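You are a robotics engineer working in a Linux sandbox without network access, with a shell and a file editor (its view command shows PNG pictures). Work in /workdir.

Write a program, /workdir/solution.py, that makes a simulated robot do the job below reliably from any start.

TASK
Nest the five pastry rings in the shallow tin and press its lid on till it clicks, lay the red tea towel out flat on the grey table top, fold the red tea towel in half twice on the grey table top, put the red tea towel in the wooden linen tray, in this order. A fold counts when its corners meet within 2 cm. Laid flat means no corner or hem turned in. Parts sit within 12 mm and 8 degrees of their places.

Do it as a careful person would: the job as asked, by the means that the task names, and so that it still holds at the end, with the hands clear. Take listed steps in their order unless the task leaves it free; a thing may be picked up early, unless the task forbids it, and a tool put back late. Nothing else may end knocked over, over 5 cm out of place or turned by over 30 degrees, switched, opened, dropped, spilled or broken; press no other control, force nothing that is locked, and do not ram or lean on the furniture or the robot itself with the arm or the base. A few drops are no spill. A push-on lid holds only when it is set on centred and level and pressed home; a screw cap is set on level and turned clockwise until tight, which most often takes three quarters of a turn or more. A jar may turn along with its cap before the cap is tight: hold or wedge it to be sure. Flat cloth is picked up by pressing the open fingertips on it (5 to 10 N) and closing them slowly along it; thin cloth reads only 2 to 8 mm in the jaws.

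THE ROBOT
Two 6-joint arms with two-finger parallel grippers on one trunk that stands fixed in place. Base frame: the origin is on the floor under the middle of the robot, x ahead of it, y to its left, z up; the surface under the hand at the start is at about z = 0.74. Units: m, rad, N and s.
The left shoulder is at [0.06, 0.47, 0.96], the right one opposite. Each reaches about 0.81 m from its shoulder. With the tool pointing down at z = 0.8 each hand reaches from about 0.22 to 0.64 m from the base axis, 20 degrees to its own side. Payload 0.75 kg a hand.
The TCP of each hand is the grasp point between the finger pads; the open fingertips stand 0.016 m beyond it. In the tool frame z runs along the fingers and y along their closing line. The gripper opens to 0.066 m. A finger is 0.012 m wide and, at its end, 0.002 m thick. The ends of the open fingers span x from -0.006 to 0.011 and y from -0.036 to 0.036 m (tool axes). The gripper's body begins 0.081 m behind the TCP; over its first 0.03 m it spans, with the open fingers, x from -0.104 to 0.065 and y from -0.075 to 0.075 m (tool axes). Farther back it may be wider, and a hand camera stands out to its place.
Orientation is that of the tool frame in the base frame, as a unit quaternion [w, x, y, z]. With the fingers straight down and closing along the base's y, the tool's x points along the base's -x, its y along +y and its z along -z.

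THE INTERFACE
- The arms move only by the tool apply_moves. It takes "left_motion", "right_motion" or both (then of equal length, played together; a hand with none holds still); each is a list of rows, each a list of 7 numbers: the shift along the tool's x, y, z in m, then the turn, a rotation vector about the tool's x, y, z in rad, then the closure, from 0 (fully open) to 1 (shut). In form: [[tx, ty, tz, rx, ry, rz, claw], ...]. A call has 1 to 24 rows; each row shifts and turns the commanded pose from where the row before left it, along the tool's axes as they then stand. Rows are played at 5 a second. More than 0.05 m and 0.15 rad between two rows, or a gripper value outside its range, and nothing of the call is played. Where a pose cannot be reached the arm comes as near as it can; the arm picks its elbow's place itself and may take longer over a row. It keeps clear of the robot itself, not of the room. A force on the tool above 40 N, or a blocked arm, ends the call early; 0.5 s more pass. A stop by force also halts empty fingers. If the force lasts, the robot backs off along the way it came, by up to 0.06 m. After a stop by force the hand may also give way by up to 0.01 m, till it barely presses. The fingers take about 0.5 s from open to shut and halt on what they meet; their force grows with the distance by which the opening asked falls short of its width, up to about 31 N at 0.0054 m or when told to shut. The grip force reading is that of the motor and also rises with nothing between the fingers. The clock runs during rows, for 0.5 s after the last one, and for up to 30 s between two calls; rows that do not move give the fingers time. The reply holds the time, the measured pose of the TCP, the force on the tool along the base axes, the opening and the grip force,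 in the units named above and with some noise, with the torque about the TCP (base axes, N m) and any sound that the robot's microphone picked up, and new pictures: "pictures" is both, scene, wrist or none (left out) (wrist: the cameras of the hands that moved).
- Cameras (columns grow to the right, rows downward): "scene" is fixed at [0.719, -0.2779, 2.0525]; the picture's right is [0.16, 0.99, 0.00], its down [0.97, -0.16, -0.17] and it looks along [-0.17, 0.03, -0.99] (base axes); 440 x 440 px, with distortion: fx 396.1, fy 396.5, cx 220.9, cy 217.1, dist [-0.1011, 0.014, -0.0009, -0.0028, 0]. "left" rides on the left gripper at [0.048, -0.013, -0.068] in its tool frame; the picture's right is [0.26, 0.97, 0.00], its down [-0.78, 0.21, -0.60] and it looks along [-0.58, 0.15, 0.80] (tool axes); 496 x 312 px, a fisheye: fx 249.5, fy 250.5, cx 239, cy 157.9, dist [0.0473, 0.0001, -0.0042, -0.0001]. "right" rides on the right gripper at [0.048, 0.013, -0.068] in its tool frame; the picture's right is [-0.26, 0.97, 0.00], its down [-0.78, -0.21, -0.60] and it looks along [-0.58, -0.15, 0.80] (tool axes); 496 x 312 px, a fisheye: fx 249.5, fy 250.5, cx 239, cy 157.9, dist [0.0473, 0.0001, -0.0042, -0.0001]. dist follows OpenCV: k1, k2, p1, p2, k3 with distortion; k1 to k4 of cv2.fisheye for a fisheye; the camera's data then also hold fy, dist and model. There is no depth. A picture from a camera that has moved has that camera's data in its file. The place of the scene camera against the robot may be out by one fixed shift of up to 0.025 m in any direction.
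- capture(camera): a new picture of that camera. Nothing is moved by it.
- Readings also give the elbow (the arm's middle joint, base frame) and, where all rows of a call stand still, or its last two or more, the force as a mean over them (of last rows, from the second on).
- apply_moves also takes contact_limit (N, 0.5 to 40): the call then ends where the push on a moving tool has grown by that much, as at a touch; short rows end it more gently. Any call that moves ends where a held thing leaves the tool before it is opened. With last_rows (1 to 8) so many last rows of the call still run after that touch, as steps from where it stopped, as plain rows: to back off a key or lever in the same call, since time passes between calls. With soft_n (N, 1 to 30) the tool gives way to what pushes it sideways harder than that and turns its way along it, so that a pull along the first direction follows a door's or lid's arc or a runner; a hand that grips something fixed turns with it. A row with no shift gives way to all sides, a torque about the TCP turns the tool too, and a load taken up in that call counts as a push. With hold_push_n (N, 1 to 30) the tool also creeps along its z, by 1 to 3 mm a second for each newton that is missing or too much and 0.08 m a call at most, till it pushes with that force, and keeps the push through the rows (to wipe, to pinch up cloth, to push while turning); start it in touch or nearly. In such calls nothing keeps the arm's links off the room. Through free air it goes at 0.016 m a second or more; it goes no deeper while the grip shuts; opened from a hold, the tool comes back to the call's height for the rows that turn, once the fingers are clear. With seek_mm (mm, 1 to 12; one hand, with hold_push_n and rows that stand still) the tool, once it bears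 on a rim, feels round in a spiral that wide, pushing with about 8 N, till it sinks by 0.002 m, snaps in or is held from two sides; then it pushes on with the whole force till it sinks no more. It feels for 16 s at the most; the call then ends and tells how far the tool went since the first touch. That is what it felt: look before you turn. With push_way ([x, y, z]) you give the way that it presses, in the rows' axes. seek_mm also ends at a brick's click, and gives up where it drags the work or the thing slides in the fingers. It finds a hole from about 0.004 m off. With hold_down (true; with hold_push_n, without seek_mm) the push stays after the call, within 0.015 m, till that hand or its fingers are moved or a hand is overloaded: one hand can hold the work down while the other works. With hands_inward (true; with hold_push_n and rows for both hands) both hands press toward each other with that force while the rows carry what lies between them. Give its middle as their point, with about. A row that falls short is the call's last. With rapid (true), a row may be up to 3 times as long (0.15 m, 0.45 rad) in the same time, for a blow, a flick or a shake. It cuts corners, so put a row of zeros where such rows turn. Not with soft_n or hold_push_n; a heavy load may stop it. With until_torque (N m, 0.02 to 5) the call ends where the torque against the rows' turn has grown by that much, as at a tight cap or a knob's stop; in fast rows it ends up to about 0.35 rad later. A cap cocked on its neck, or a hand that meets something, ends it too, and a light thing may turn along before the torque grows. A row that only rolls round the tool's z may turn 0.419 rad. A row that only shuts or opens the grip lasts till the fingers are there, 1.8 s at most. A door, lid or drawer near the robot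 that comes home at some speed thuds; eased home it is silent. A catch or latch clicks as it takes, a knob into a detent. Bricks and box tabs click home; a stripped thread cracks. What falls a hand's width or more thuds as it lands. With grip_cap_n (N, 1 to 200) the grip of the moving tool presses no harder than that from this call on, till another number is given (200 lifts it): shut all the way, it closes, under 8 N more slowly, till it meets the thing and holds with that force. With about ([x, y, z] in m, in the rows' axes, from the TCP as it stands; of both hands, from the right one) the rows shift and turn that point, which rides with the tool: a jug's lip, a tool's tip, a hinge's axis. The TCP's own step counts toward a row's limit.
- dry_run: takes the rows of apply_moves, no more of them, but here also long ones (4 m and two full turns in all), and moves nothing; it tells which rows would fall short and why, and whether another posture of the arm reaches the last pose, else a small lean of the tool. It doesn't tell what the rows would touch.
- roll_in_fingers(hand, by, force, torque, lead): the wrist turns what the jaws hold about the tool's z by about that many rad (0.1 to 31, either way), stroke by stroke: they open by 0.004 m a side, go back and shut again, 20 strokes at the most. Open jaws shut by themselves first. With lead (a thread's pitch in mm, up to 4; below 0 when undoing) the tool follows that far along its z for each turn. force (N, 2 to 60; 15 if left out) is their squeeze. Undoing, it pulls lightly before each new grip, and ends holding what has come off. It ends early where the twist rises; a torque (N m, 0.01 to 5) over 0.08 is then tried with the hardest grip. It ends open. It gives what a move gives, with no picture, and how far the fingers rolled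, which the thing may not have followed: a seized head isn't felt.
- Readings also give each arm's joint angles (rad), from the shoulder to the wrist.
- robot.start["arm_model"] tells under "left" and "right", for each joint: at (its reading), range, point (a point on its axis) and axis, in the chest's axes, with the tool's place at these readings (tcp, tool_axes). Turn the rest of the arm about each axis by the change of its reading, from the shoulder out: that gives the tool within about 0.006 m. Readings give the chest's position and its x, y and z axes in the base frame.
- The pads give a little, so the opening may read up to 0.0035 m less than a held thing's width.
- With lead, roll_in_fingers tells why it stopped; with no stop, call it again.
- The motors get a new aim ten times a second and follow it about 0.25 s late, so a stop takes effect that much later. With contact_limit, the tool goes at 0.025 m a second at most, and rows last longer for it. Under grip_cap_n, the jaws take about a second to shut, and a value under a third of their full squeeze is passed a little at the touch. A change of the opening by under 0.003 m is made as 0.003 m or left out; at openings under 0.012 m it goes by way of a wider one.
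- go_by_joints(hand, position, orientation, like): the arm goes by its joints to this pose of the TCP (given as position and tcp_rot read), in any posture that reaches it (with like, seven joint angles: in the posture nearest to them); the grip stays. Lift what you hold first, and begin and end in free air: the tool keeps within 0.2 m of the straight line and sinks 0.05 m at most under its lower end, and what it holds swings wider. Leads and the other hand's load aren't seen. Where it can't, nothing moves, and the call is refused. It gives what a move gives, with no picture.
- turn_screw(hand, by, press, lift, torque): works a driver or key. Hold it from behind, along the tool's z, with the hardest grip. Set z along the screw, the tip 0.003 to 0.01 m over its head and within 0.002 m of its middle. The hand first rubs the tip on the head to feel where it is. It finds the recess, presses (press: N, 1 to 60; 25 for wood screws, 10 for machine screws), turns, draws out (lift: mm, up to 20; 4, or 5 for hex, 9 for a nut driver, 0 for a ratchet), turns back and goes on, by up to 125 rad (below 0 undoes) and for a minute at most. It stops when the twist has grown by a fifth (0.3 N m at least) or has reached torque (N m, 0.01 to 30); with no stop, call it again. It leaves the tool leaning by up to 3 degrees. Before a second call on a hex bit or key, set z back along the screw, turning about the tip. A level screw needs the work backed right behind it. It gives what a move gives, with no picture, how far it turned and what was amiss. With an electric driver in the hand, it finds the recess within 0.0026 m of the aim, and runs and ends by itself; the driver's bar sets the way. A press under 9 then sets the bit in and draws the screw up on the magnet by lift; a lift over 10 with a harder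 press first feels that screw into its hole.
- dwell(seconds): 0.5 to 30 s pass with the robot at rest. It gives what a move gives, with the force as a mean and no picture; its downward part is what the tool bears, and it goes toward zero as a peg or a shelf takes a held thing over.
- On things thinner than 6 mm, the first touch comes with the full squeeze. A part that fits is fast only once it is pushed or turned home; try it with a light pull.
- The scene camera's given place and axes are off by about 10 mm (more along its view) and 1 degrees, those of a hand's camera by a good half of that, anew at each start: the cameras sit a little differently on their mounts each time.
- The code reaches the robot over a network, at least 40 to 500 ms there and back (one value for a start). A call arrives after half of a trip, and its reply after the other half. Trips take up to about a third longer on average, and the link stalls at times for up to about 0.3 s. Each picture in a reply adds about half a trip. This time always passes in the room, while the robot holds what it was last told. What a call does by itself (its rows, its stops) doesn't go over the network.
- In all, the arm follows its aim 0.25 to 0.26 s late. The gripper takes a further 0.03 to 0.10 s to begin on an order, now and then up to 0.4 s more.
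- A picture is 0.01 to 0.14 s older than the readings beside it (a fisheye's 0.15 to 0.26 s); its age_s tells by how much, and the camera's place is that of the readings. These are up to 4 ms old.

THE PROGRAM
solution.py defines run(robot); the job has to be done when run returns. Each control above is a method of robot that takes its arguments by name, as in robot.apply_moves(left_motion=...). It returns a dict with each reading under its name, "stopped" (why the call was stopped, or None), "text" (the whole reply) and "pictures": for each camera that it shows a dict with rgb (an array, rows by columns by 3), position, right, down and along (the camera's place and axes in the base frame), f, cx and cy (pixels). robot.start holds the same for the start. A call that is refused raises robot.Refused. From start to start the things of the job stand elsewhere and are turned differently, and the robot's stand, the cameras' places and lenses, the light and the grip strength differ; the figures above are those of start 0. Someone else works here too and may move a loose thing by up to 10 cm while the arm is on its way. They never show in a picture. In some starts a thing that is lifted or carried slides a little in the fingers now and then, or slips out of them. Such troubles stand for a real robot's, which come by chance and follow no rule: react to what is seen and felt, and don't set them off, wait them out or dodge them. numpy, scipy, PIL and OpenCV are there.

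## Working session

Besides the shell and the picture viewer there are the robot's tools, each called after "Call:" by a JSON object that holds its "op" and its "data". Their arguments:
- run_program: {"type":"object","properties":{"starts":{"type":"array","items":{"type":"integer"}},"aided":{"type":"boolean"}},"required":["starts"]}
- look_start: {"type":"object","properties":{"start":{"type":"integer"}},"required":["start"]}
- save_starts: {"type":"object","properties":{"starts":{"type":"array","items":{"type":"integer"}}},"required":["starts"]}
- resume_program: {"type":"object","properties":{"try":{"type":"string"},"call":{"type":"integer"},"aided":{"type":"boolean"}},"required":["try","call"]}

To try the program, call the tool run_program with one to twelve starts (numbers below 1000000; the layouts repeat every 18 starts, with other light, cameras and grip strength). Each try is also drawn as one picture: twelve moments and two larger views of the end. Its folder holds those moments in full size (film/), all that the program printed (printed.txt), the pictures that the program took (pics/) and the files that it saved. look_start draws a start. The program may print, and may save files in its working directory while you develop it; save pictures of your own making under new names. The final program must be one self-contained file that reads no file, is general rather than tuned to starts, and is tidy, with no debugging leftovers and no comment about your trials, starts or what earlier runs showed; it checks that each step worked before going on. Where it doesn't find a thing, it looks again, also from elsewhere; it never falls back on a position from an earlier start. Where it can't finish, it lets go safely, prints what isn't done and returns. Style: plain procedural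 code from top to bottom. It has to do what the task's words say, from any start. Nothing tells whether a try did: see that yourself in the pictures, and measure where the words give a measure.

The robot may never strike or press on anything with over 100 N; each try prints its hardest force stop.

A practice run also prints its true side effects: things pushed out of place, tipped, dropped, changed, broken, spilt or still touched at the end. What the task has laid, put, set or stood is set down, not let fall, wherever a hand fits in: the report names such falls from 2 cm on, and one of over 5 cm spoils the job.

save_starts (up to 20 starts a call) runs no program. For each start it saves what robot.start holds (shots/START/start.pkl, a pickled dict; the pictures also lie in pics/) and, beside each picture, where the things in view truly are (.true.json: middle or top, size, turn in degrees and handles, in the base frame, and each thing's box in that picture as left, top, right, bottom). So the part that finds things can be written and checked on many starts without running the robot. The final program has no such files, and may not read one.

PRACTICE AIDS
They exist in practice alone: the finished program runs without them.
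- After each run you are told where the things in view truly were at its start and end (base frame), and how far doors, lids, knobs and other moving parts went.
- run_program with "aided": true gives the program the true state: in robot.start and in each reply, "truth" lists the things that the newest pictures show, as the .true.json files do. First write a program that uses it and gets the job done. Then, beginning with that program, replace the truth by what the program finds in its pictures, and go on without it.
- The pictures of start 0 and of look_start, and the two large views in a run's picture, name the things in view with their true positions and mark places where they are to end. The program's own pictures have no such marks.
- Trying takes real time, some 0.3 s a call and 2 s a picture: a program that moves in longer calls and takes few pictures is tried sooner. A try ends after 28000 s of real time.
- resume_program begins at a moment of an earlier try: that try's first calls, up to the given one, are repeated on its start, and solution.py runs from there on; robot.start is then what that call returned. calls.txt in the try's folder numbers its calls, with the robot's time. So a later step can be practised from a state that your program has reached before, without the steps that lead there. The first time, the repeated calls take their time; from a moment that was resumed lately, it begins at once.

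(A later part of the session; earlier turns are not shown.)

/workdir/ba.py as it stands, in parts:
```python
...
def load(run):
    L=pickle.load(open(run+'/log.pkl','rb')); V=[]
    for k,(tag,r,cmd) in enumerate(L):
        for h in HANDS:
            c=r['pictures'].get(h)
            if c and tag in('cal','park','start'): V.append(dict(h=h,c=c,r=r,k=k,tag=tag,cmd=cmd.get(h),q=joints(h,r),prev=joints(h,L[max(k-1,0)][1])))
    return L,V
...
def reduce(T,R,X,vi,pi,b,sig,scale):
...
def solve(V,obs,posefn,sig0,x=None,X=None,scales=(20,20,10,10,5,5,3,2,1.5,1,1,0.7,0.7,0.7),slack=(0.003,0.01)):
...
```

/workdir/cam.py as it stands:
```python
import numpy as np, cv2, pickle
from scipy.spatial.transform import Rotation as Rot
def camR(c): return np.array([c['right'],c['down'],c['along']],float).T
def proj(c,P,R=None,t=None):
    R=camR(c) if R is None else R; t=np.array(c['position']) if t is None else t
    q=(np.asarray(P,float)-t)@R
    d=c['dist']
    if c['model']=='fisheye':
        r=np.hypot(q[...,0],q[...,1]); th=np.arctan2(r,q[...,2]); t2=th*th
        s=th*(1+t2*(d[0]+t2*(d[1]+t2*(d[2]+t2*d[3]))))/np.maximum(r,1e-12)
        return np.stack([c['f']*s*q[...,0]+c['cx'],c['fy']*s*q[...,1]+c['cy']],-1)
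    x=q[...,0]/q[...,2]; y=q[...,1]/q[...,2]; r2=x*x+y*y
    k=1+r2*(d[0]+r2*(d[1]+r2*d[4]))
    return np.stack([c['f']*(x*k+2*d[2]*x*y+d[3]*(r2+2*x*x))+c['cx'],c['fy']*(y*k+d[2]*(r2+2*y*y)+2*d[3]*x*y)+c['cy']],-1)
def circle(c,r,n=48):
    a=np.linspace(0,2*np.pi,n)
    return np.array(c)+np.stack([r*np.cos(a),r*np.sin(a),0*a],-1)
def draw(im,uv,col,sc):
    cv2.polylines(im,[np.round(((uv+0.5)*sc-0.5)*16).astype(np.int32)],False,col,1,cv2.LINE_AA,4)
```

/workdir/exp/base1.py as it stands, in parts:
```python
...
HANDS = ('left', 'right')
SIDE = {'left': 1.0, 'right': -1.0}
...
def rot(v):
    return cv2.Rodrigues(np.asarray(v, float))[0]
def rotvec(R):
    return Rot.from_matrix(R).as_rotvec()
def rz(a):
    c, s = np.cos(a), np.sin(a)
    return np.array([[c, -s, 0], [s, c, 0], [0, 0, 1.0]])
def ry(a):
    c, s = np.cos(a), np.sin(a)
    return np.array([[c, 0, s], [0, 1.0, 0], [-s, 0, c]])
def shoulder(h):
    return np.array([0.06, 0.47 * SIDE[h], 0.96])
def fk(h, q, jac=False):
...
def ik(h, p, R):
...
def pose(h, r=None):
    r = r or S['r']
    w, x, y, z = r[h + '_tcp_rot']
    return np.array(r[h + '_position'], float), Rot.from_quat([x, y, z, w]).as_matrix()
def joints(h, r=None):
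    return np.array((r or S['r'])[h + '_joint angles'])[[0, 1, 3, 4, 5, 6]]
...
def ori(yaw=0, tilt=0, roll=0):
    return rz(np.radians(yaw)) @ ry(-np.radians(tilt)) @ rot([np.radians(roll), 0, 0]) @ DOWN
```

```bash
cd /workdir; cat > t4.py <<'E'
from ba import *
def grav(h,q):
    # lever arms (m) of rough link masses about each joint
    p,R,J=fk(h,q,True); s=-SIDE[h]
    R1=rz(s*q[0])@ry(q[1]); p0=shoulder(h); p1=p0+R1@[0.05955,0,0.3]; p2=p-0.2*R[:,2]
    ms=[(0.79,p0+R1@[0.02,0,0.2],1),(0.32,p1+(p2-p1)*0.35,2),(0.41,p1+(p2-p1)*0.85,3),(0.11,p2+R[:,2]*0.046,4),(0.45,p2+R[:,2]*0.095,5)]
    org=[p0,p0,p1,p2,p2,p2]
    return np.array([sum(J[3:,j]@np.cross(c-org[j],[0,0,-9.81*m]) for m,c,k in ms if k>=j) for j in range(6)])
if __name__=='__main__':
  for s in (0,2,7,12):
    V,obs,mount,x0,X,T,R,en,H=pickle.load(open(f'v/sol{s}.pkl','rb'))
    for v in V:
        v['g']=grav(v['h'],v['q2']); v['dir']=np.clip((v['q']-v['prev'])/0.02,-1,1)
    N=36
    def posefn(x):
        T=[];Rs=[]
        for v in V:
            y=x[:N] if v['h']=='left' else x[N:]
            p,R=fk(v['h'],v['q2']+y[:6]+y[12:18]*v['g']+y[18:24]*v['dir']+y[30:36]*np.tanh(v['g']/0.05)); m=mount[v['h']]
            B=rot(y[27:30]); p=shoulder(v['h'])+B@(p-shoulder(v['h']))+y[24:27]; R=B@R
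            T.append(p+R@(m[0]+y[6:9])); Rs.append(R@rot(y[9:12])@m[1])
        return np.array(T),np.array(Rs)
    sig=np.tile([0.03]*6+[0.005]*3+[0.01]*3+[0.02]*6+[0.01]*6+[0.002]*3+[0.005]*3+[0.01]*6,2)
    x=np.r_[x0[:12],np.zeros(N-12),x0[12:24],np.zeros(N-12),x0[24:]]
    x,X,T,R,en,sd,H=solve(V,obs,posefn,sig,x,X,scales=(1,.7,.7,.7),slack=(0.0005,0.0015))
    print(s,'med px',np.median(en).round(2),'inl',(en<1.5).mean().round(2))
    for k,nm in enumerate(['off','cam','grav','dir','base','gsign']):
        print(nm.ljust(6),(x[k*6:k*6+6]*1000).round(1),(x[N+k*6:N+k*6+6]*1000).round(1),'sd',(sd[k*6:k*6+6]*1000).round(1))
    dl=x[2*N:].reshape(-1,6); good=np.bincount(obs[0][en<1.5],minlength=len(V))>25
    print('slack rms',(dl[good].std(0)*1000).round(1),good.sum())
    pickle.dump((V,obs,mount,x,X,T,R,en,H),open(f'v/solb{s}.pkl','wb'))
E
time python3 t4.py
```

```text
0 med px 0.32 inl 0.85
off    [  7.8   7.8   5.3 -14.5 -22.9  19.7] [ -0.6   0.4  -3.1  -5.6  -7.3 -24.8] sd [ 5.7 10.  11.2  0.7  1.6  9.5]
cam    [-1.9 -1.4  0.6 -2.8 -2.  -1.8] [ -3.1   0.4  -2.7 -20.5   5.7  -3. ] sd [0.4 0.5 0.7 0.9 1.  9.4]
grav   [ 0.  -0.2 -4.1  8.8 19.9  0. ] [ 0.   0.5 -1.2 -0.6  7.7  0. ] sd [20.   0.3  2.1  9.7 11.  20. ]
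dir    [ 0.6 -1.6 -2.8 -1.4 -1.5 -2.6] [ 0.8 -0.6 -0.7 -2.2  0.2 -1.4] sd [0.3 0.5 0.7 0.3 0.6 0.4]
base   [-0.   1.1 -0.3  0.4 -2.4 -0.2] [ 0.  -1.1  0.3  1.6  2.4 -0. ] sd [1.9 1.4 1.8 2.9 3.6 4.9]
gsign  [ 0.   0.9  0.6 -0.6 -1.7  0. ] [ 0.   0.  -0.3  1.   0.9  0. ] sd [10.   9.5  9.5  1.2  1.1 10. ]
slack rms [0.3 0.3 0.3 1.3 1.1 1.9] 54
2 med px 0.32 inl 0.86
off    [-25.7   0.   17.6  68.7 -28.5  38.6] [-12.4   1.9 -14.9  62.6 -31.   -4.7] sd [ 5.7 10.  11.2  0.8  1.6  9.5]
cam    [-0.6  1.6  0.9  1.8 -5.9 -4.6] [-10.3   4.7   1.1  -1.    7.4  -2. ] sd [0.4 0.5 0.7 0.9 1.  9.4]
grav   [ 0.   0.3 -3.8 -1.2 26.3  0. ] [ 0.  -0.4  2.3  1.  54.4  0. ] sd [20.   0.3  2.1  9.7 11.3 20. ]
dir    [ 0.4 -2.1 -3.4 -1.6 -2.1 -1.9] [ 0.5 -0.7 -1.3 -1.1  1.8 -0.1] sd [0.3 0.5 0.7 0.3 0.6 0.4]
base   [-0.   4.8  0.1 -6.9 -6.6  0.7] [-0.  -4.8 -0.1  6.2  6.8 -0.3] sd [1.9 1.4 1.8 2.9 3.6 4.9]
gsign  [ 0.   0.   2.   1.4 -1.5  0. ] [ 0.   0.2 -1.7 -0.1 -2.4  0. ] sd [10.   9.5  9.5  1.2  1.1 10. ]
slack rms [0.3 0.5 0.7 3.  2.2 1.9] 54
7 med px 0.34 inl 0.84
off    [-20.3   5.7 -15.7  19.2  43.4  38.4] [ 15.   -2.6  -4.9  -6.8 -36.3  -9.1] sd [ 5.7 10.  11.3  0.8  1.6  9.5]
cam    [ 3.5  9.  -4.5 -7.4 -4.7 -6.2] [  1.   -7.2 -11.5   0.9 -11.9   0.4] sd [0.4 0.6 0.7 0.9 1.  9.4]
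grav   [ 0.   0.2 -0.3 20.5  5.1  0. ] [ 0.  -0.  -0.   1.7 27.2  0. ] sd [20.   0.3  2.2 10.  11.4 20. ]
dir    [ 0.3  0.5  0.9 -1.9  0.3 -1.1] [ 0.1 -0.5 -0.8 -1.5  0.5 -1.3] sd [0.3 0.5 0.7 0.3 0.5 0.4]
base   [ 0.2  2.9  0.8 -4.8  2.3  0.6] [-0.2 -2.9 -0.8  0.  -2.3  0.4] sd [1.9 1.4 1.8 2.8 3.6 4.9]
gsign  [ 0.   0.6 -1.7 -2.6 -0.2  0. ] [ 0.  -0.3 -0.5  0.4 -0.3  0. ] sd [10.   9.5  9.5  1.2  1.1 10. ]
slack rms [0.4 0.3 0.3 1.2 1.3 1.2] 55
12 med px 0.33 inl 0.85
off    [ -4.2   8.2  12.2 -11.8  29.2  17.7] [ 13.7  10.2  -3.1 -19.6 -24.5 -81.4] sd [ 5.7 10.  11.1  0.8  1.6  9.5]
cam    [ 1.3  8.  12.5 -2.1  1.  -3.5] [ -4.3  -4.4  -3.8   7.5 -10.7  -8.4] sd [0.4 0.5 0.6 0.9 1.  9.4]
grav   [ 0.   0.2 -7.5 20.2  2.   0. ] [ 0.   0.2 -0.1 -0.9 -0.7  0. ] sd [20.   0.3  2.  10.  11.1 20. ]
dir    [ 0.2 -0.5 -1.6 -1.7  0.8 -1.5] [ 0.1 -0.7 -0.9 -2.   0.3 -1.4] sd [0.3 0.5 0.7 0.3 0.5 0.4]
base   [ 0.1 -0.6 -0.1 -1.   4.   0.1] [-0.1  0.6  0.1  1.5 -4.   0.4] sd [1.9 1.4 1.8 2.8 3.5 4.9]
gsign  [ 0.   0.9  1.4 -2.3  2.4  0. ] [ 0.   1.1 -0.3 -0.3  1.3  0. ] sd [10.   9.5  9.5  1.2  1.1 10. ]
slack rms [0.2 0.3 0.4 1.7 1.2 1.2] 55
real	0m10.749s
user	0m12.509s
sys	0m0.460s
```

```bash
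cd /workdir; cat > t5.py <<'E'
from ba import *
from t4 import grav
def fkg(h,q,e):
    s=-SIDE[h]; p0=shoulder(h); R0=rz(s*q[0]); R1=R0@ry(q[1])
    p1=p0+R1@(np.array([0.05955,0,0.3])+e[0:3]); R2=R1@ry(q[2])@rot([e[3],0,0]); p2=p1+R2@[e[4],0,0.3+e[5]]
    R4=R2@rz(s*q[3])@ry(q[4])@rot([e[6],0,0]); return p2+0.1998*R4[:,2],R4@rz(s*q[5])
for s in (0,2,7,12):
    V,obs,mount,x0,X,T,R,en,H=pickle.load(open(f'v/solb{s}.pkl','rb'))
    good=np.bincount(obs[0][en<1.5],minlength=len(V))>60
    print('start',s)
    for h in HANDS:
        idx=[i for i,v in enumerate(V) if v['h']==h and good[i] and v['tag']=='cal']
        qm=np.mean([V[i]['q2'] for i in idx],0)
        for name,use in [('off',[]),('dir',['dir']),('gain',['dir','gain']),('grav',['dir','grav']),('geo',['dir','geo']),('base',['dir','base']),('sq',['dir','gain','sq'])]:
            sig=np.r_[[0.03]*6,[0.005]*3,[0.01]*3,[0.003*('dir' in use)]*6,[0.02*('gain' in use)]*6,[0.02*('grav' in use)]*6,[0.003*('geo' in use)]*7,[0.005*('base' in use)]*6,[0.02*('sq' in use)]*6]+1e-9
            def res(y):
                y=y*sig; o=[]
                for i in idx:
                    v=V[i]; dq=v['q2']-qm
                    p,Rr=fkg(h,v['q2']+y[:6]+y[12:18]*v['dir']+y[18:24]*dq+y[24:30]*v['g']+y[43:49]*dq**2,y[30:37]); m=mount[h]
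                    B=rot(y[40:43]); p=shoulder(h)+B@(p-shoulder(h))+y[37:40]; Rr=B@Rr
                    o.append(np.r_[(p+Rr@(m[0]+y[6:9])-T[i])/0.0005,rotvec(Rr@rot(y[9:12])@m[1]@R[i].T)/0.001])
                return np.r_[np.ravel(o),y/sig]
            y=np.zeros(49)
            for it in range(2):
                r0=res(y); J=np.array([(res(y+1e-3*e)-r0)/1e-3 for e in np.eye(49)]).T
                y-=np.linalg.lstsq(J,r0,rcond=None)[0]
            r=res(y); y=y*sig
            extra={'gain':y[18:24],'grav':y[24:30],'geo':y[30:37],'base':y[37:43],'sq':y[43:49],'dir':y[12:18],'off':y[:6]}[name]
            print(' ',h,name.ljust(5),'chi %5.0f'%(r@r),(r[:-49].reshape(-1,6).std(0)*[.5,.5,.5,1,1,1]).round(1),(extra*1000).round(1))
E
time python3 t5.py
```

```text
start 0
  left off   chi   624 [0.7 0.5 0.4 1.9 1.8 3.7] [  7.6   6.3  -3.7 -15.2 -25.1  18.7]
  left dir   chi   283 [0.4 0.4 0.3 1.4 1.5 2.2] [ 0.8 -1.1 -2.5 -1.7 -1.6 -2.5]
  left gain  chi   251 [0.4 0.4 0.3 1.3 1.5 2.1] [ 3.8  1.6  0.1 -2.3 -0.2 -0.9]
  left grav  chi   272 [0.4 0.4 0.3 1.3 1.4 2.3] [-0.   0.2 -3.6  4.5  6.9 -0. ]
  left geo   chi   268 [0.3 0.4 0.3 1.4 1.4 2.2] [ 0.1  0.1 -1.2  1.3 -0.2 -0.   0.3]
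  left base  chi   260 [0.3 0.4 0.3 1.4 1.5 2.2] [-0.1  1.3 -0.3  1.6 -0.8 -0.2]
  left sq    chi   228 [0.4 0.4 0.3 1.2 1.2 2. ] [ -2.4  -1.6   2.2 -16.8   0.6  -0.6]
  right off   chi   548 [0.6 0.5 0.4 2.5 1.9 2.8] [ -1.5   4.1  -4.4  -4.2 -10.5 -26.3]
  right dir   chi   241 [0.5 0.3 0.4 1.3 1.4 1.8] [ 1.  -0.4 -1.  -2.8 -0.9 -1.3]
  right gain  chi   191 [0.4 0.3 0.3 1.3 1.  1.6] [ 2.4  0.5 -3.  -2.8 -4.1  0.2]
  right grav  chi   196 [0.4 0.3 0.3 1.3 1.  1.7] [-0.   0.7 -2.   5.3 13.6 -0. ]
  right geo   chi   209 [0.4 0.4 0.3 1.2 1.3 1.7] [ 0.3 -1.2 -0.3  0.4  0.5 -0.6 -1.1]
  right base  chi   196 [0.3 0.3 0.3 1.1 1.3 1.7] [-0.1 -1.5 -0.1 -0.8  4.1 -0. ]
  right sq    chi   180 [0.4 0.3 0.4 1.3 0.9 1.6] [-0.1 -3.5  2.8 -5.  -0.4  0.1]
start 2
  left off   chi   990 [1.5 0.6 1.  2.9 2.1 3.4] [-29.8 -10.   12.6  68.7 -27.2  34.5]
  left dir   chi   651 [1.3 0.6 0.8 2.4 1.8 2.3] [ 0.9 -1.3 -3.2 -2.  -2.9 -1.8]
  left gain  chi   513 [1.  0.6 0.7 2.2 1.7 2.2] [ 9.5  3.  -4.4 -2.9 -7.3  0.6]
  left grav  chi   593 [1.3 0.7 0.7 2.2 1.7 2.3] [ 0.   1.2 -7.3  4.6 13.6  0. ]
  left geo   chi   408 [0.8 0.6 0.7 2.2 1.7 1.7] [-0.7  2.6 -2.6 -0.1 -0.6 -1.8  5.5]
  left base  chi   338 [0.3 0.4 0.3 2.1 1.7 2.1] [-1.7  5.5  0.7 -3.9 -0.8  0.7]
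  left sq    chi   480 [1.  0.6 0.7 2.1 1.6 2.1] [  6.4  -2.4  -0.  -19.9   3.5   1.7]
  right off   chi  1750 [1.6 0.7 1.3 5.2 3.5 2.4] [-17.9  -2.8  -3.7  67.7 -31.5 -10.1]
  right dir   chi  1524 [1.3 0.6 1.3 4.7 3.5 2.4] [ 1.7 -1.8 -1.7 -1.4 -1.3  0.4]
  right gain  chi  1313 [1.1 0.6 1.3 4.2 3.  2.8] [  4.4  -7.8  -4.8   1.3 -11.    2.2]
  right grav  chi  1350 [1.3 0.5 1.3 4.4 3.  2.3] [-0.  -0.2  1.6 -1.1 36.6 -0. ]
  right geo   chi  1073 [0.8 0.7 1.2 4.4 2.9 1.6] [-0.3 -4.7 -2.7 -0.5  1.1 -0.5 -5. ]
  right base  chi   980 [0.4 0.6 1.  4.4 3.1 1.6] [ 0.5 -4.8 -1.3  5.8  6.2 -0.3]
  right sq    chi   870 [1.2 0.6 0.8 2.8 2.7 2.3] [ -7.6 -11.2  -8.1  -5.1  -6.7   2. ]
start 7
  left off   chi   424 [0.7 0.4 0.4 1.7 2.5 1.9] [-23.5   0.3 -12.1  22.5  42.4  35.6]
  left dir   chi   290 [0.6 0.4 0.4 1.4 1.9 1.4] [ 0.8 -0.4 -0.4 -1.4 -1.2 -0.8]
  left gain  chi   262 [0.6 0.4 0.4 1.6 1.6 1.4] [ 4.5 -0.  -1.2  1.7 -4.5  0.9]
  left grav  chi   274 [0.6 0.4 0.4 1.5 1.7 1.4] [-0.  -0.  -4.3 -4.7 10.7 -0. ]
  left geo   chi   175 [0.5 0.4 0.4 1.1 1.2 1.2] [ 0.3  3.1 -0.9  3.  -0.4 -0.2  2.1]
  left base  chi   147 [0.3 0.2 0.2 1.1 1.3 1.3] [ 1.9  2.8 -0.1 -4.8 -1.1  0.5]
  left sq    chi   251 [0.5 0.4 0.4 1.5 1.6 1.4] [  2.4  -3.2   3.2 -10.9  -3.1   0.1]
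  right off   chi   480 [0.8 0.5 0.6 2.1 1.9 2.1] [ 13.5  -6.5  -0.1  -8.2 -39.3 -11.2]
  right dir   chi   345 [0.7 0.4 0.5 1.6 1.9 1.5] [ 0.3 -0.3 -0.9 -1.7 -1.2 -1.1]
  right gain  chi   260 [0.7 0.4 0.5 1.2 1.5 1.3] [ 2.8 -1.7 -4.  -2.7 -7.8  0.6]
  right grav  chi   246 [0.7 0.4 0.4 1.3 1.3 1.2] [-0.   0.4 -1.3  3.1 28.   0. ]
  right geo   chi   245 [0.5 0.3 0.3 1.6 1.7 1.3] [-0.2 -1.7 -1.5  1.6  0.4 -1.1 -1.2]
  right base  chi   228 [0.4 0.3 0.2 1.6 1.6 1.3] [ 0.1 -3.2 -1.4 -1.3 -1.2  0.4]
  right sq    chi   242 [0.7 0.4 0.5 1.2 1.3 1.3] [-1.5 -2.6  1.1 -6.4 -4.   0. ]
start 12
  left off   chi   531 [0.4 0.5 0.7 3.  2.4 2. ] [-4.6 12.6 -8.8 -8.8 28.4 16.9]
  left dir   chi   396 [0.3 0.4 0.6 2.8 1.9 1.3] [ 0.2 -0.2 -0.7 -1.8 -0.4 -1.5]
  left gain  chi   360 [0.4 0.5 0.6 2.6 1.8 1.1] [-0.2 -5.  -5.  -1.3 -2.1 -1.5]
  left grav  chi   316 [0.3 0.4 0.6 2.4 1.6 1.3] [ -0.    0.1 -13.1   3.   27.4   0. ]
  left geo   chi   375 [0.3 0.4 0.6 2.8 1.8 1.2] [ 0.5  0.4 -0.2  2.3 -0.8  0.4  1.8]
  left base  chi   355 [0.3 0.4 0.6 2.7 1.8 1.2] [ 0.1 -0.3  0.2 -1.   4.4  0.1]
  left sq    chi   199 [0.4 0.5 0.5 1.4 1.4 1. ] [ -3.2 -11.6  16.   -8.9  -3.9   0.2]
  right off   chi   278 [0.3 0.4 0.3 1.6 1.6 1.9] [ 15.    9.8  -4.3 -19.8 -24.7 -80.7]
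  right dir   chi   162 [0.3 0.3 0.3 1.3 1.3 1.2] [-0.  -0.5 -1.  -1.5 -0.2 -1.5]
  right gain  chi   153 [0.3 0.3 0.3 1.2 1.2 1.2] [ 1.1  0.8 -0.1  1.5 -1.6  0.6]
  right grav  chi   147 [0.3 0.3 0.3 1.2 1.2 1.1] [ 0.   0.1 -0.  -5.8  8.4 -0. ]
  right geo   chi   141 [0.3 0.3 0.2 1.2 1.2 1. ] [ 0.5  0.8  0.4  0.1 -0.1 -0.1 -2.1]
  right base  chi   143 [0.3 0.3 0.2 1.1 1.2 1.2] [-0.1  0.5 -0.1  0.5 -3.5  0.4]
  right sq    chi   128 [0.3 0.3 0.2 1.1 1.  1.1] [-2.9  0.3  3.3 -6.1 -3.7 -0.2]
real	0m24.672s
user	0m24.518s
sys	0m0.204s
```

```bash
cd /workdir
cat > t6.py <<'E'
from ba import *
V,obs,mount,x0,X,T,R,en,H=pickle.load(open('v/solb7.pkl','rb'))
vi,pi,b,sz=obs
cnt=np.bincount(pi[en<1],minlength=len(X)); k=cnt>=5; X=X[k]
nrm=np.zeros((len(k),3)); d=T[vi]-pickle.load(open('v/solb7.pkl','rb'))[4][pi]; np.add.at(nrm,pi,d/np.linalg.norm(d,axis=1)[:,None]); nrm=nrm[k]; nrm/=np.linalg.norm(nrm,axis=1)[:,None]
rng=np.random.default_rng(0); k=rng.random(len(X))<0.4; X=X[k]; nrm=nrm[k]
print(len(X))
masks={h:cv2.dilate((np.percentile([v['c']['rgb'].max(2) for v in V if v['h']==h],90,axis=0)<70).astype(np.uint8),np.ones((15,15),np.uint8)) for h in HANDS}
c0=V[0]['c']
N=24; sig=np.r_[[0.03]*6,[0.005]*3,[0.01]*3,[0.002]*3,[0.003]*3,[0.004]*6]
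Q0=np.array([0.7,0.4,1.4,0,1.4,0.7])
def model(h,q,y,cam=True):
    p,Rr=fk(h,q+y[:6]+y[18:24]*(q-Q0)); m=mount[h]; B=rot(y[15:18]); p=shoulder(h)+B@(p-shoulder(h))+y[12:15]; Rr=B@Rr
    return (p+Rr@(m[0]+y[6:9]),Rr@rot(y[9:12])@m[1]) if cam else (p,Rr)
def G(h,q,cam=True):
    p,Rr=model(h,q,np.zeros(N),cam); o=np.zeros((6,2*N))
    for k in range(N):
        a,B=model(h,q,1e-5*np.eye(N)[k],cam); o[:,k+N*(h=='right')]=np.r_[a-p,rotvec(B@Rr.T)]/1e-5
    return p,Rr,o
def cand(h):
    while True:
        spec=(round(rng.uniform(0.24,0.54),2),round(rng.uniform(0.1,0.42) if h=='left' else rng.uniform(-0.5,-0.16),2),round(rng.uniform(0.92,1.12),2),int(rng.uniform(-90,50)/5)*5*SIDE[h],int(rng.uniform(-40,35)/5)*5,int(rng.uniform(-35,35)/5)*5)
        q=ik(h,np.array(spec[:3]),ori(*spec[3:]))
        if q is None or q[1]>1.1 or q[4]>2.05 or q[4]<0.5 or abs(q[3])>0.9 or q[2]<0.5: continue
        p,Rr,g=G(h,q); uv=proj(c0,X,Rr,p); d=p-X; d/=np.linalg.norm(d,axis=1)[:,None]
        ok=(uv[:,0]>5)&(uv[:,0]<490)&(uv[:,1]>5)&(uv[:,1]<306)&((X-p)@Rr[:,2]>0)&((d*nrm).sum(1)>0.85)&(rng.random(len(X))<0.5)
        ok[ok]=masks[h][uv[ok,1].astype(int),uv[ok,0].astype(int)]==0
        if ok.sum()<50: continue
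        bb=(X[ok]-p)@Rr; bb/=np.linalg.norm(bb,axis=1)[:,None]
        return dict(h=h,spec=spec,q=q,p=p,R=Rr,G=g,pi=np.flatnonzero(ok),b=bb)
tg=[('left',(0.36,0.13,0.78),(-45,0)),('left',(0.6,0.17,0.8),(-30,15)),('left',(0.25,0.25,0.78),(-45,0)),('left',(0.4,-0.05,0.76),(-55,25)),('right',(0.25,-0.28,0.76),(0,0)),('right',(0.62,-0.28,0.76),(20,10)),('right',(0.5,-0.02,0.76),(45,20))]
GT=[G(h,ik(h,np.array(p),ori(*o)),False)[2]*np.array([1,1,1,.1,.1,.1])[:,None] for h,p,o in tg]
def score(C):
    n=len(C); vi=np.concatenate([np.full(len(c['pi']),i) for i,c in enumerate(C)]); pi=np.concatenate([c['pi'] for c in C]); b=np.concatenate([c['b'] for c in C])
    H,g,_,_=reduce(np.array([c['p'] for c in C]),np.array([c['R'] for c in C]),X,vi,pi,b,0.5,5)
    g=np.c_[np.concatenate([c['G'] for c in C]),np.eye(6*n)]
    s=np.r_[sig,sig,np.tile([0.0005]*3+[0.002]*3,n)]
    Cv=np.linalg.inv(g.T@H@g+np.diag(1/s**2))[:2*N,:2*N]
    e=np.array([np.diag(t@Cv@t.T) for t in GT]); return np.sqrt(e.sum(1).mean())*1000,np.sqrt(e.mean(0))*1000
C=[cand(h) for h in HANDS for _ in range(9)]; best=score(C); print(best)
t0=time.time()
while time.time()-t0<120:
    i=rng.integers(len(C)); D=list(C); D[i]=cand(C[i]['h']); s=score(D)
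    if s[0]<best[0]: C,best=D,s
print(best)
for c in C: print(c['h'],c['spec'],c['q'].round(2),len(c['pi']))
E
OMP_NUM_THREADS=1 OPENBLAS_NUM_THREADS=1 python3 t6.py
```

```text
346
(np.float64(3.9884437187009856), array([1.9198, 2.372 , 2.307 , 0.3434, 0.3986, 0.9984]))
(np.float64(3.521083382308637), array([1.7267, 2.0809, 1.9818, 0.2954, 0.3311, 0.9808]))
left (0.33, 0.12, 0.96, -60.0, 20, -15) [ 0.76  0.16  1.77  0.42  0.99 -0.53] 56
left (0.3, 0.11, 0.99, 35.0, -10, -30) [ 0.9  -0.03  1.94  0.28  0.72  1.4 ] 66
left (0.49, 0.1, 1.07, -35.0, 15, -5) [0.69 0.67 0.54 0.07 1.66 0.08] 72
left (0.3, 0.39, 1.09, -15.0, 20, -30) [-0.15 -0.49  2.06  0.62  1.5  -0.53] 50
left (0.28, 0.12, 0.94, -5.0, 25, 30) [ 1.27  0.45  1.49 -0.56  1.59  1.4 ] 58
left (0.46, 0.1, 1.07, 40.0, -30, -25) [0.54 0.45 1.05 0.62 1.38 1.32] 68
left (0.25, 0.26, 1.06, -60.0, 30, 10) [ 0.91 -0.6   2.21 -0.12  1.   -0.05] 72
left (0.4, 0.11, 0.98, -80.0, -25, 10) [ 0.95  0.77  0.72 -0.37  1.95 -0.57] 63
left (0.28, 0.14, 0.97, -65.0, 30, 30) [ 1.26 -0.05  2.12 -0.85  0.83  0.79] 86
right (0.47, -0.39, 1.03, 55.0, 30, -30) [ 0.23 -0.2   2.06 -0.16  0.57 -0.48] 55
right (0.27, -0.38, 1.11, 85.0, 0, -30) [ 0.73 -0.7   2.08 -0.38  1.39 -0.76] 61
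right (0.26, -0.5, 1.11, 10.0, 10, 30) [-0.62 -0.42  1.92  0.5   1.89 -0.74] 63
right (0.28, -0.37, 0.93, 25.0, 25, 25) [-0.05 -0.41  2.56  0.74  0.96 -1.01] 62
right (0.49, -0.19, 0.95, 85.0, -35, -30) [ 0.85  0.63  1.2  -0.77  1.49 -0.67] 51
right (0.32, -0.17, 1.01, -45.0, -15, 30) [ 0.73 -0.16  2.03  0.37  0.78  1.39] 100
right (0.53, -0.22, 1.06, 55.0, -5, -20) [ 0.62  0.68  0.59 -0.37  1.82 -0.46] 64
right (0.25, -0.18, 0.93, 50.0, 15, -30) [ 1.31  0.06  2.07 -0.65  1.12  0.84] 83
right (0.39, -0.16, 1.01, 65.0, 5, 25) [ 0.58  0.42  1.21  0.41  1.67 -0.57] 51
```

```bash
cd /workdir; cat > t7.py <<'E'
from ba import *
from t4 import grav
for s in (0,2,7,12):
    L=pickle.load(open(f'runs/006_start{s}/log.pkl','rb'))
    for h in HANDS:
        D=[];E=[];G=[]
        for k in range(2,len(L)):
            tag,r,cmd=L[k]
            if tag!='cal' or h not in r['pictures']: continue
            q=joints(h,r); qc=ik(h,*cmd[h]); p0,R0=L[k-1][2][h]; p1,R1=cmd[h]
            qb=ik(h,p1+(p0-p1)*0.1,R1@rot(rotvec(R1.T@R0)*0.1))
            if qb is None or qc is None: continue
            D.append(np.clip((qc-qb)/0.012,-1,1)); E.append(qc-ik(h,*pose(h,r))); G.append(grav(h,q))
        D,E,G=map(np.array,(D,E,G)); o=''
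        for j in range(6):
            A=np.c_[np.ones(len(D)),D[:,j]]
            if j in(1,2): A=np.c_[A,G[:,j],D[:,j]*G[:,j]]
            k=np.abs(D[:,j])>0.99
            c=np.linalg.lstsq(A[k],E[k,j],rcond=None)[0]; o+=f' | {(c*1000).round(1)} {(E[k,j]-A[k]@c).std()*1000:.1f}'
        print(s,h[0],o)
print(G.min(0),G.max(0))
E
python3 t7.py
```

```text
0 l  | [2.5 0.2] 3.4 | [15.3  7.7 -3.   0.4] 4.4 | [ 12.4 -28.   -4.9  11.1] 9.4 | [-3.   1.3] 5.5 | [-0.9  0.8] 6.0 | [2.1 5.4] 6.3
0 r  | [-0.4  2.2] 3.2 | [18.6 16.9 -5.  -1.1] 5.4 | [ 42.2   7.  -12.5  -0.7] 15.1 | [-1.3 -1.3] 6.1 | [-4.1  0.1] 8.5 | [1.  5.1] 6.6
2 l  | [2.9 0.1] 5.3 | [52.6 55.3 -8.8 -7.1] 15.8 | [ 47.1 -53.9 -14.7  18.7] 27.6 | [-4.4  1.6] 6.2 | [-3.6  0.3] 12.3 | [2.  2.2] 7.8
2 r  | [-0.3  4. ] 3.0 | [23.7 16.1 -5.2 -1.3] 10.7 | [ 79.5 -39.5 -26.   14. ] 20.7 | [ 1.9 -0.3] 5.8 | [-2.7  1.4] 10.9 | [1.4 3.6] 6.6
7 l  | [ 0.7 -0.4] 2.2 | [22.5 14.7 -4.2 -0.2] 4.1 | [ -0.7 -15.1  -0.9   7.1] 7.0 | [3.8 2.1] 5.3 | [0.5 2. ] 5.0 | [-1.7  4.3] 3.9
7 r  | [-0.6  2.8] 2.6 | [19.7 15.3 -5.  -1.1] 7.7 | [ 64.9 -60.7 -20.6  22.2] 16.9 | [ 0.2 -1.6] 5.1 | [-3.8  0.4] 9.1 | [0.5 6.6] 5.6
12 l  | [-4.2  1.3] 9.8 | [ 84.8  76.3 -13.  -10.4] 20.7 | [  -6.2 -221.2    1.8   75.3] 49.3 | [3.2 1.4] 6.6 | [-1.1 -4. ] 24.4 | [-1.   2.2] 10.6
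12 r  | [0.9 2.1] 3.9 | [ 9.4  8.6 -2.1 -0.2] 10.7 | [133.4 -90.  -45.5  32.5] 16.2 | [-4.5 -0.9] 5.5 | [-3.   3.7] 8.6 | [2.4 3.6] 6.3
[ 0.      2.2716  2.4805 -0.2273 -0.1481 -0.    ] [0.     7.8962 3.0631 0.1866 0.1747 0.    ]
```

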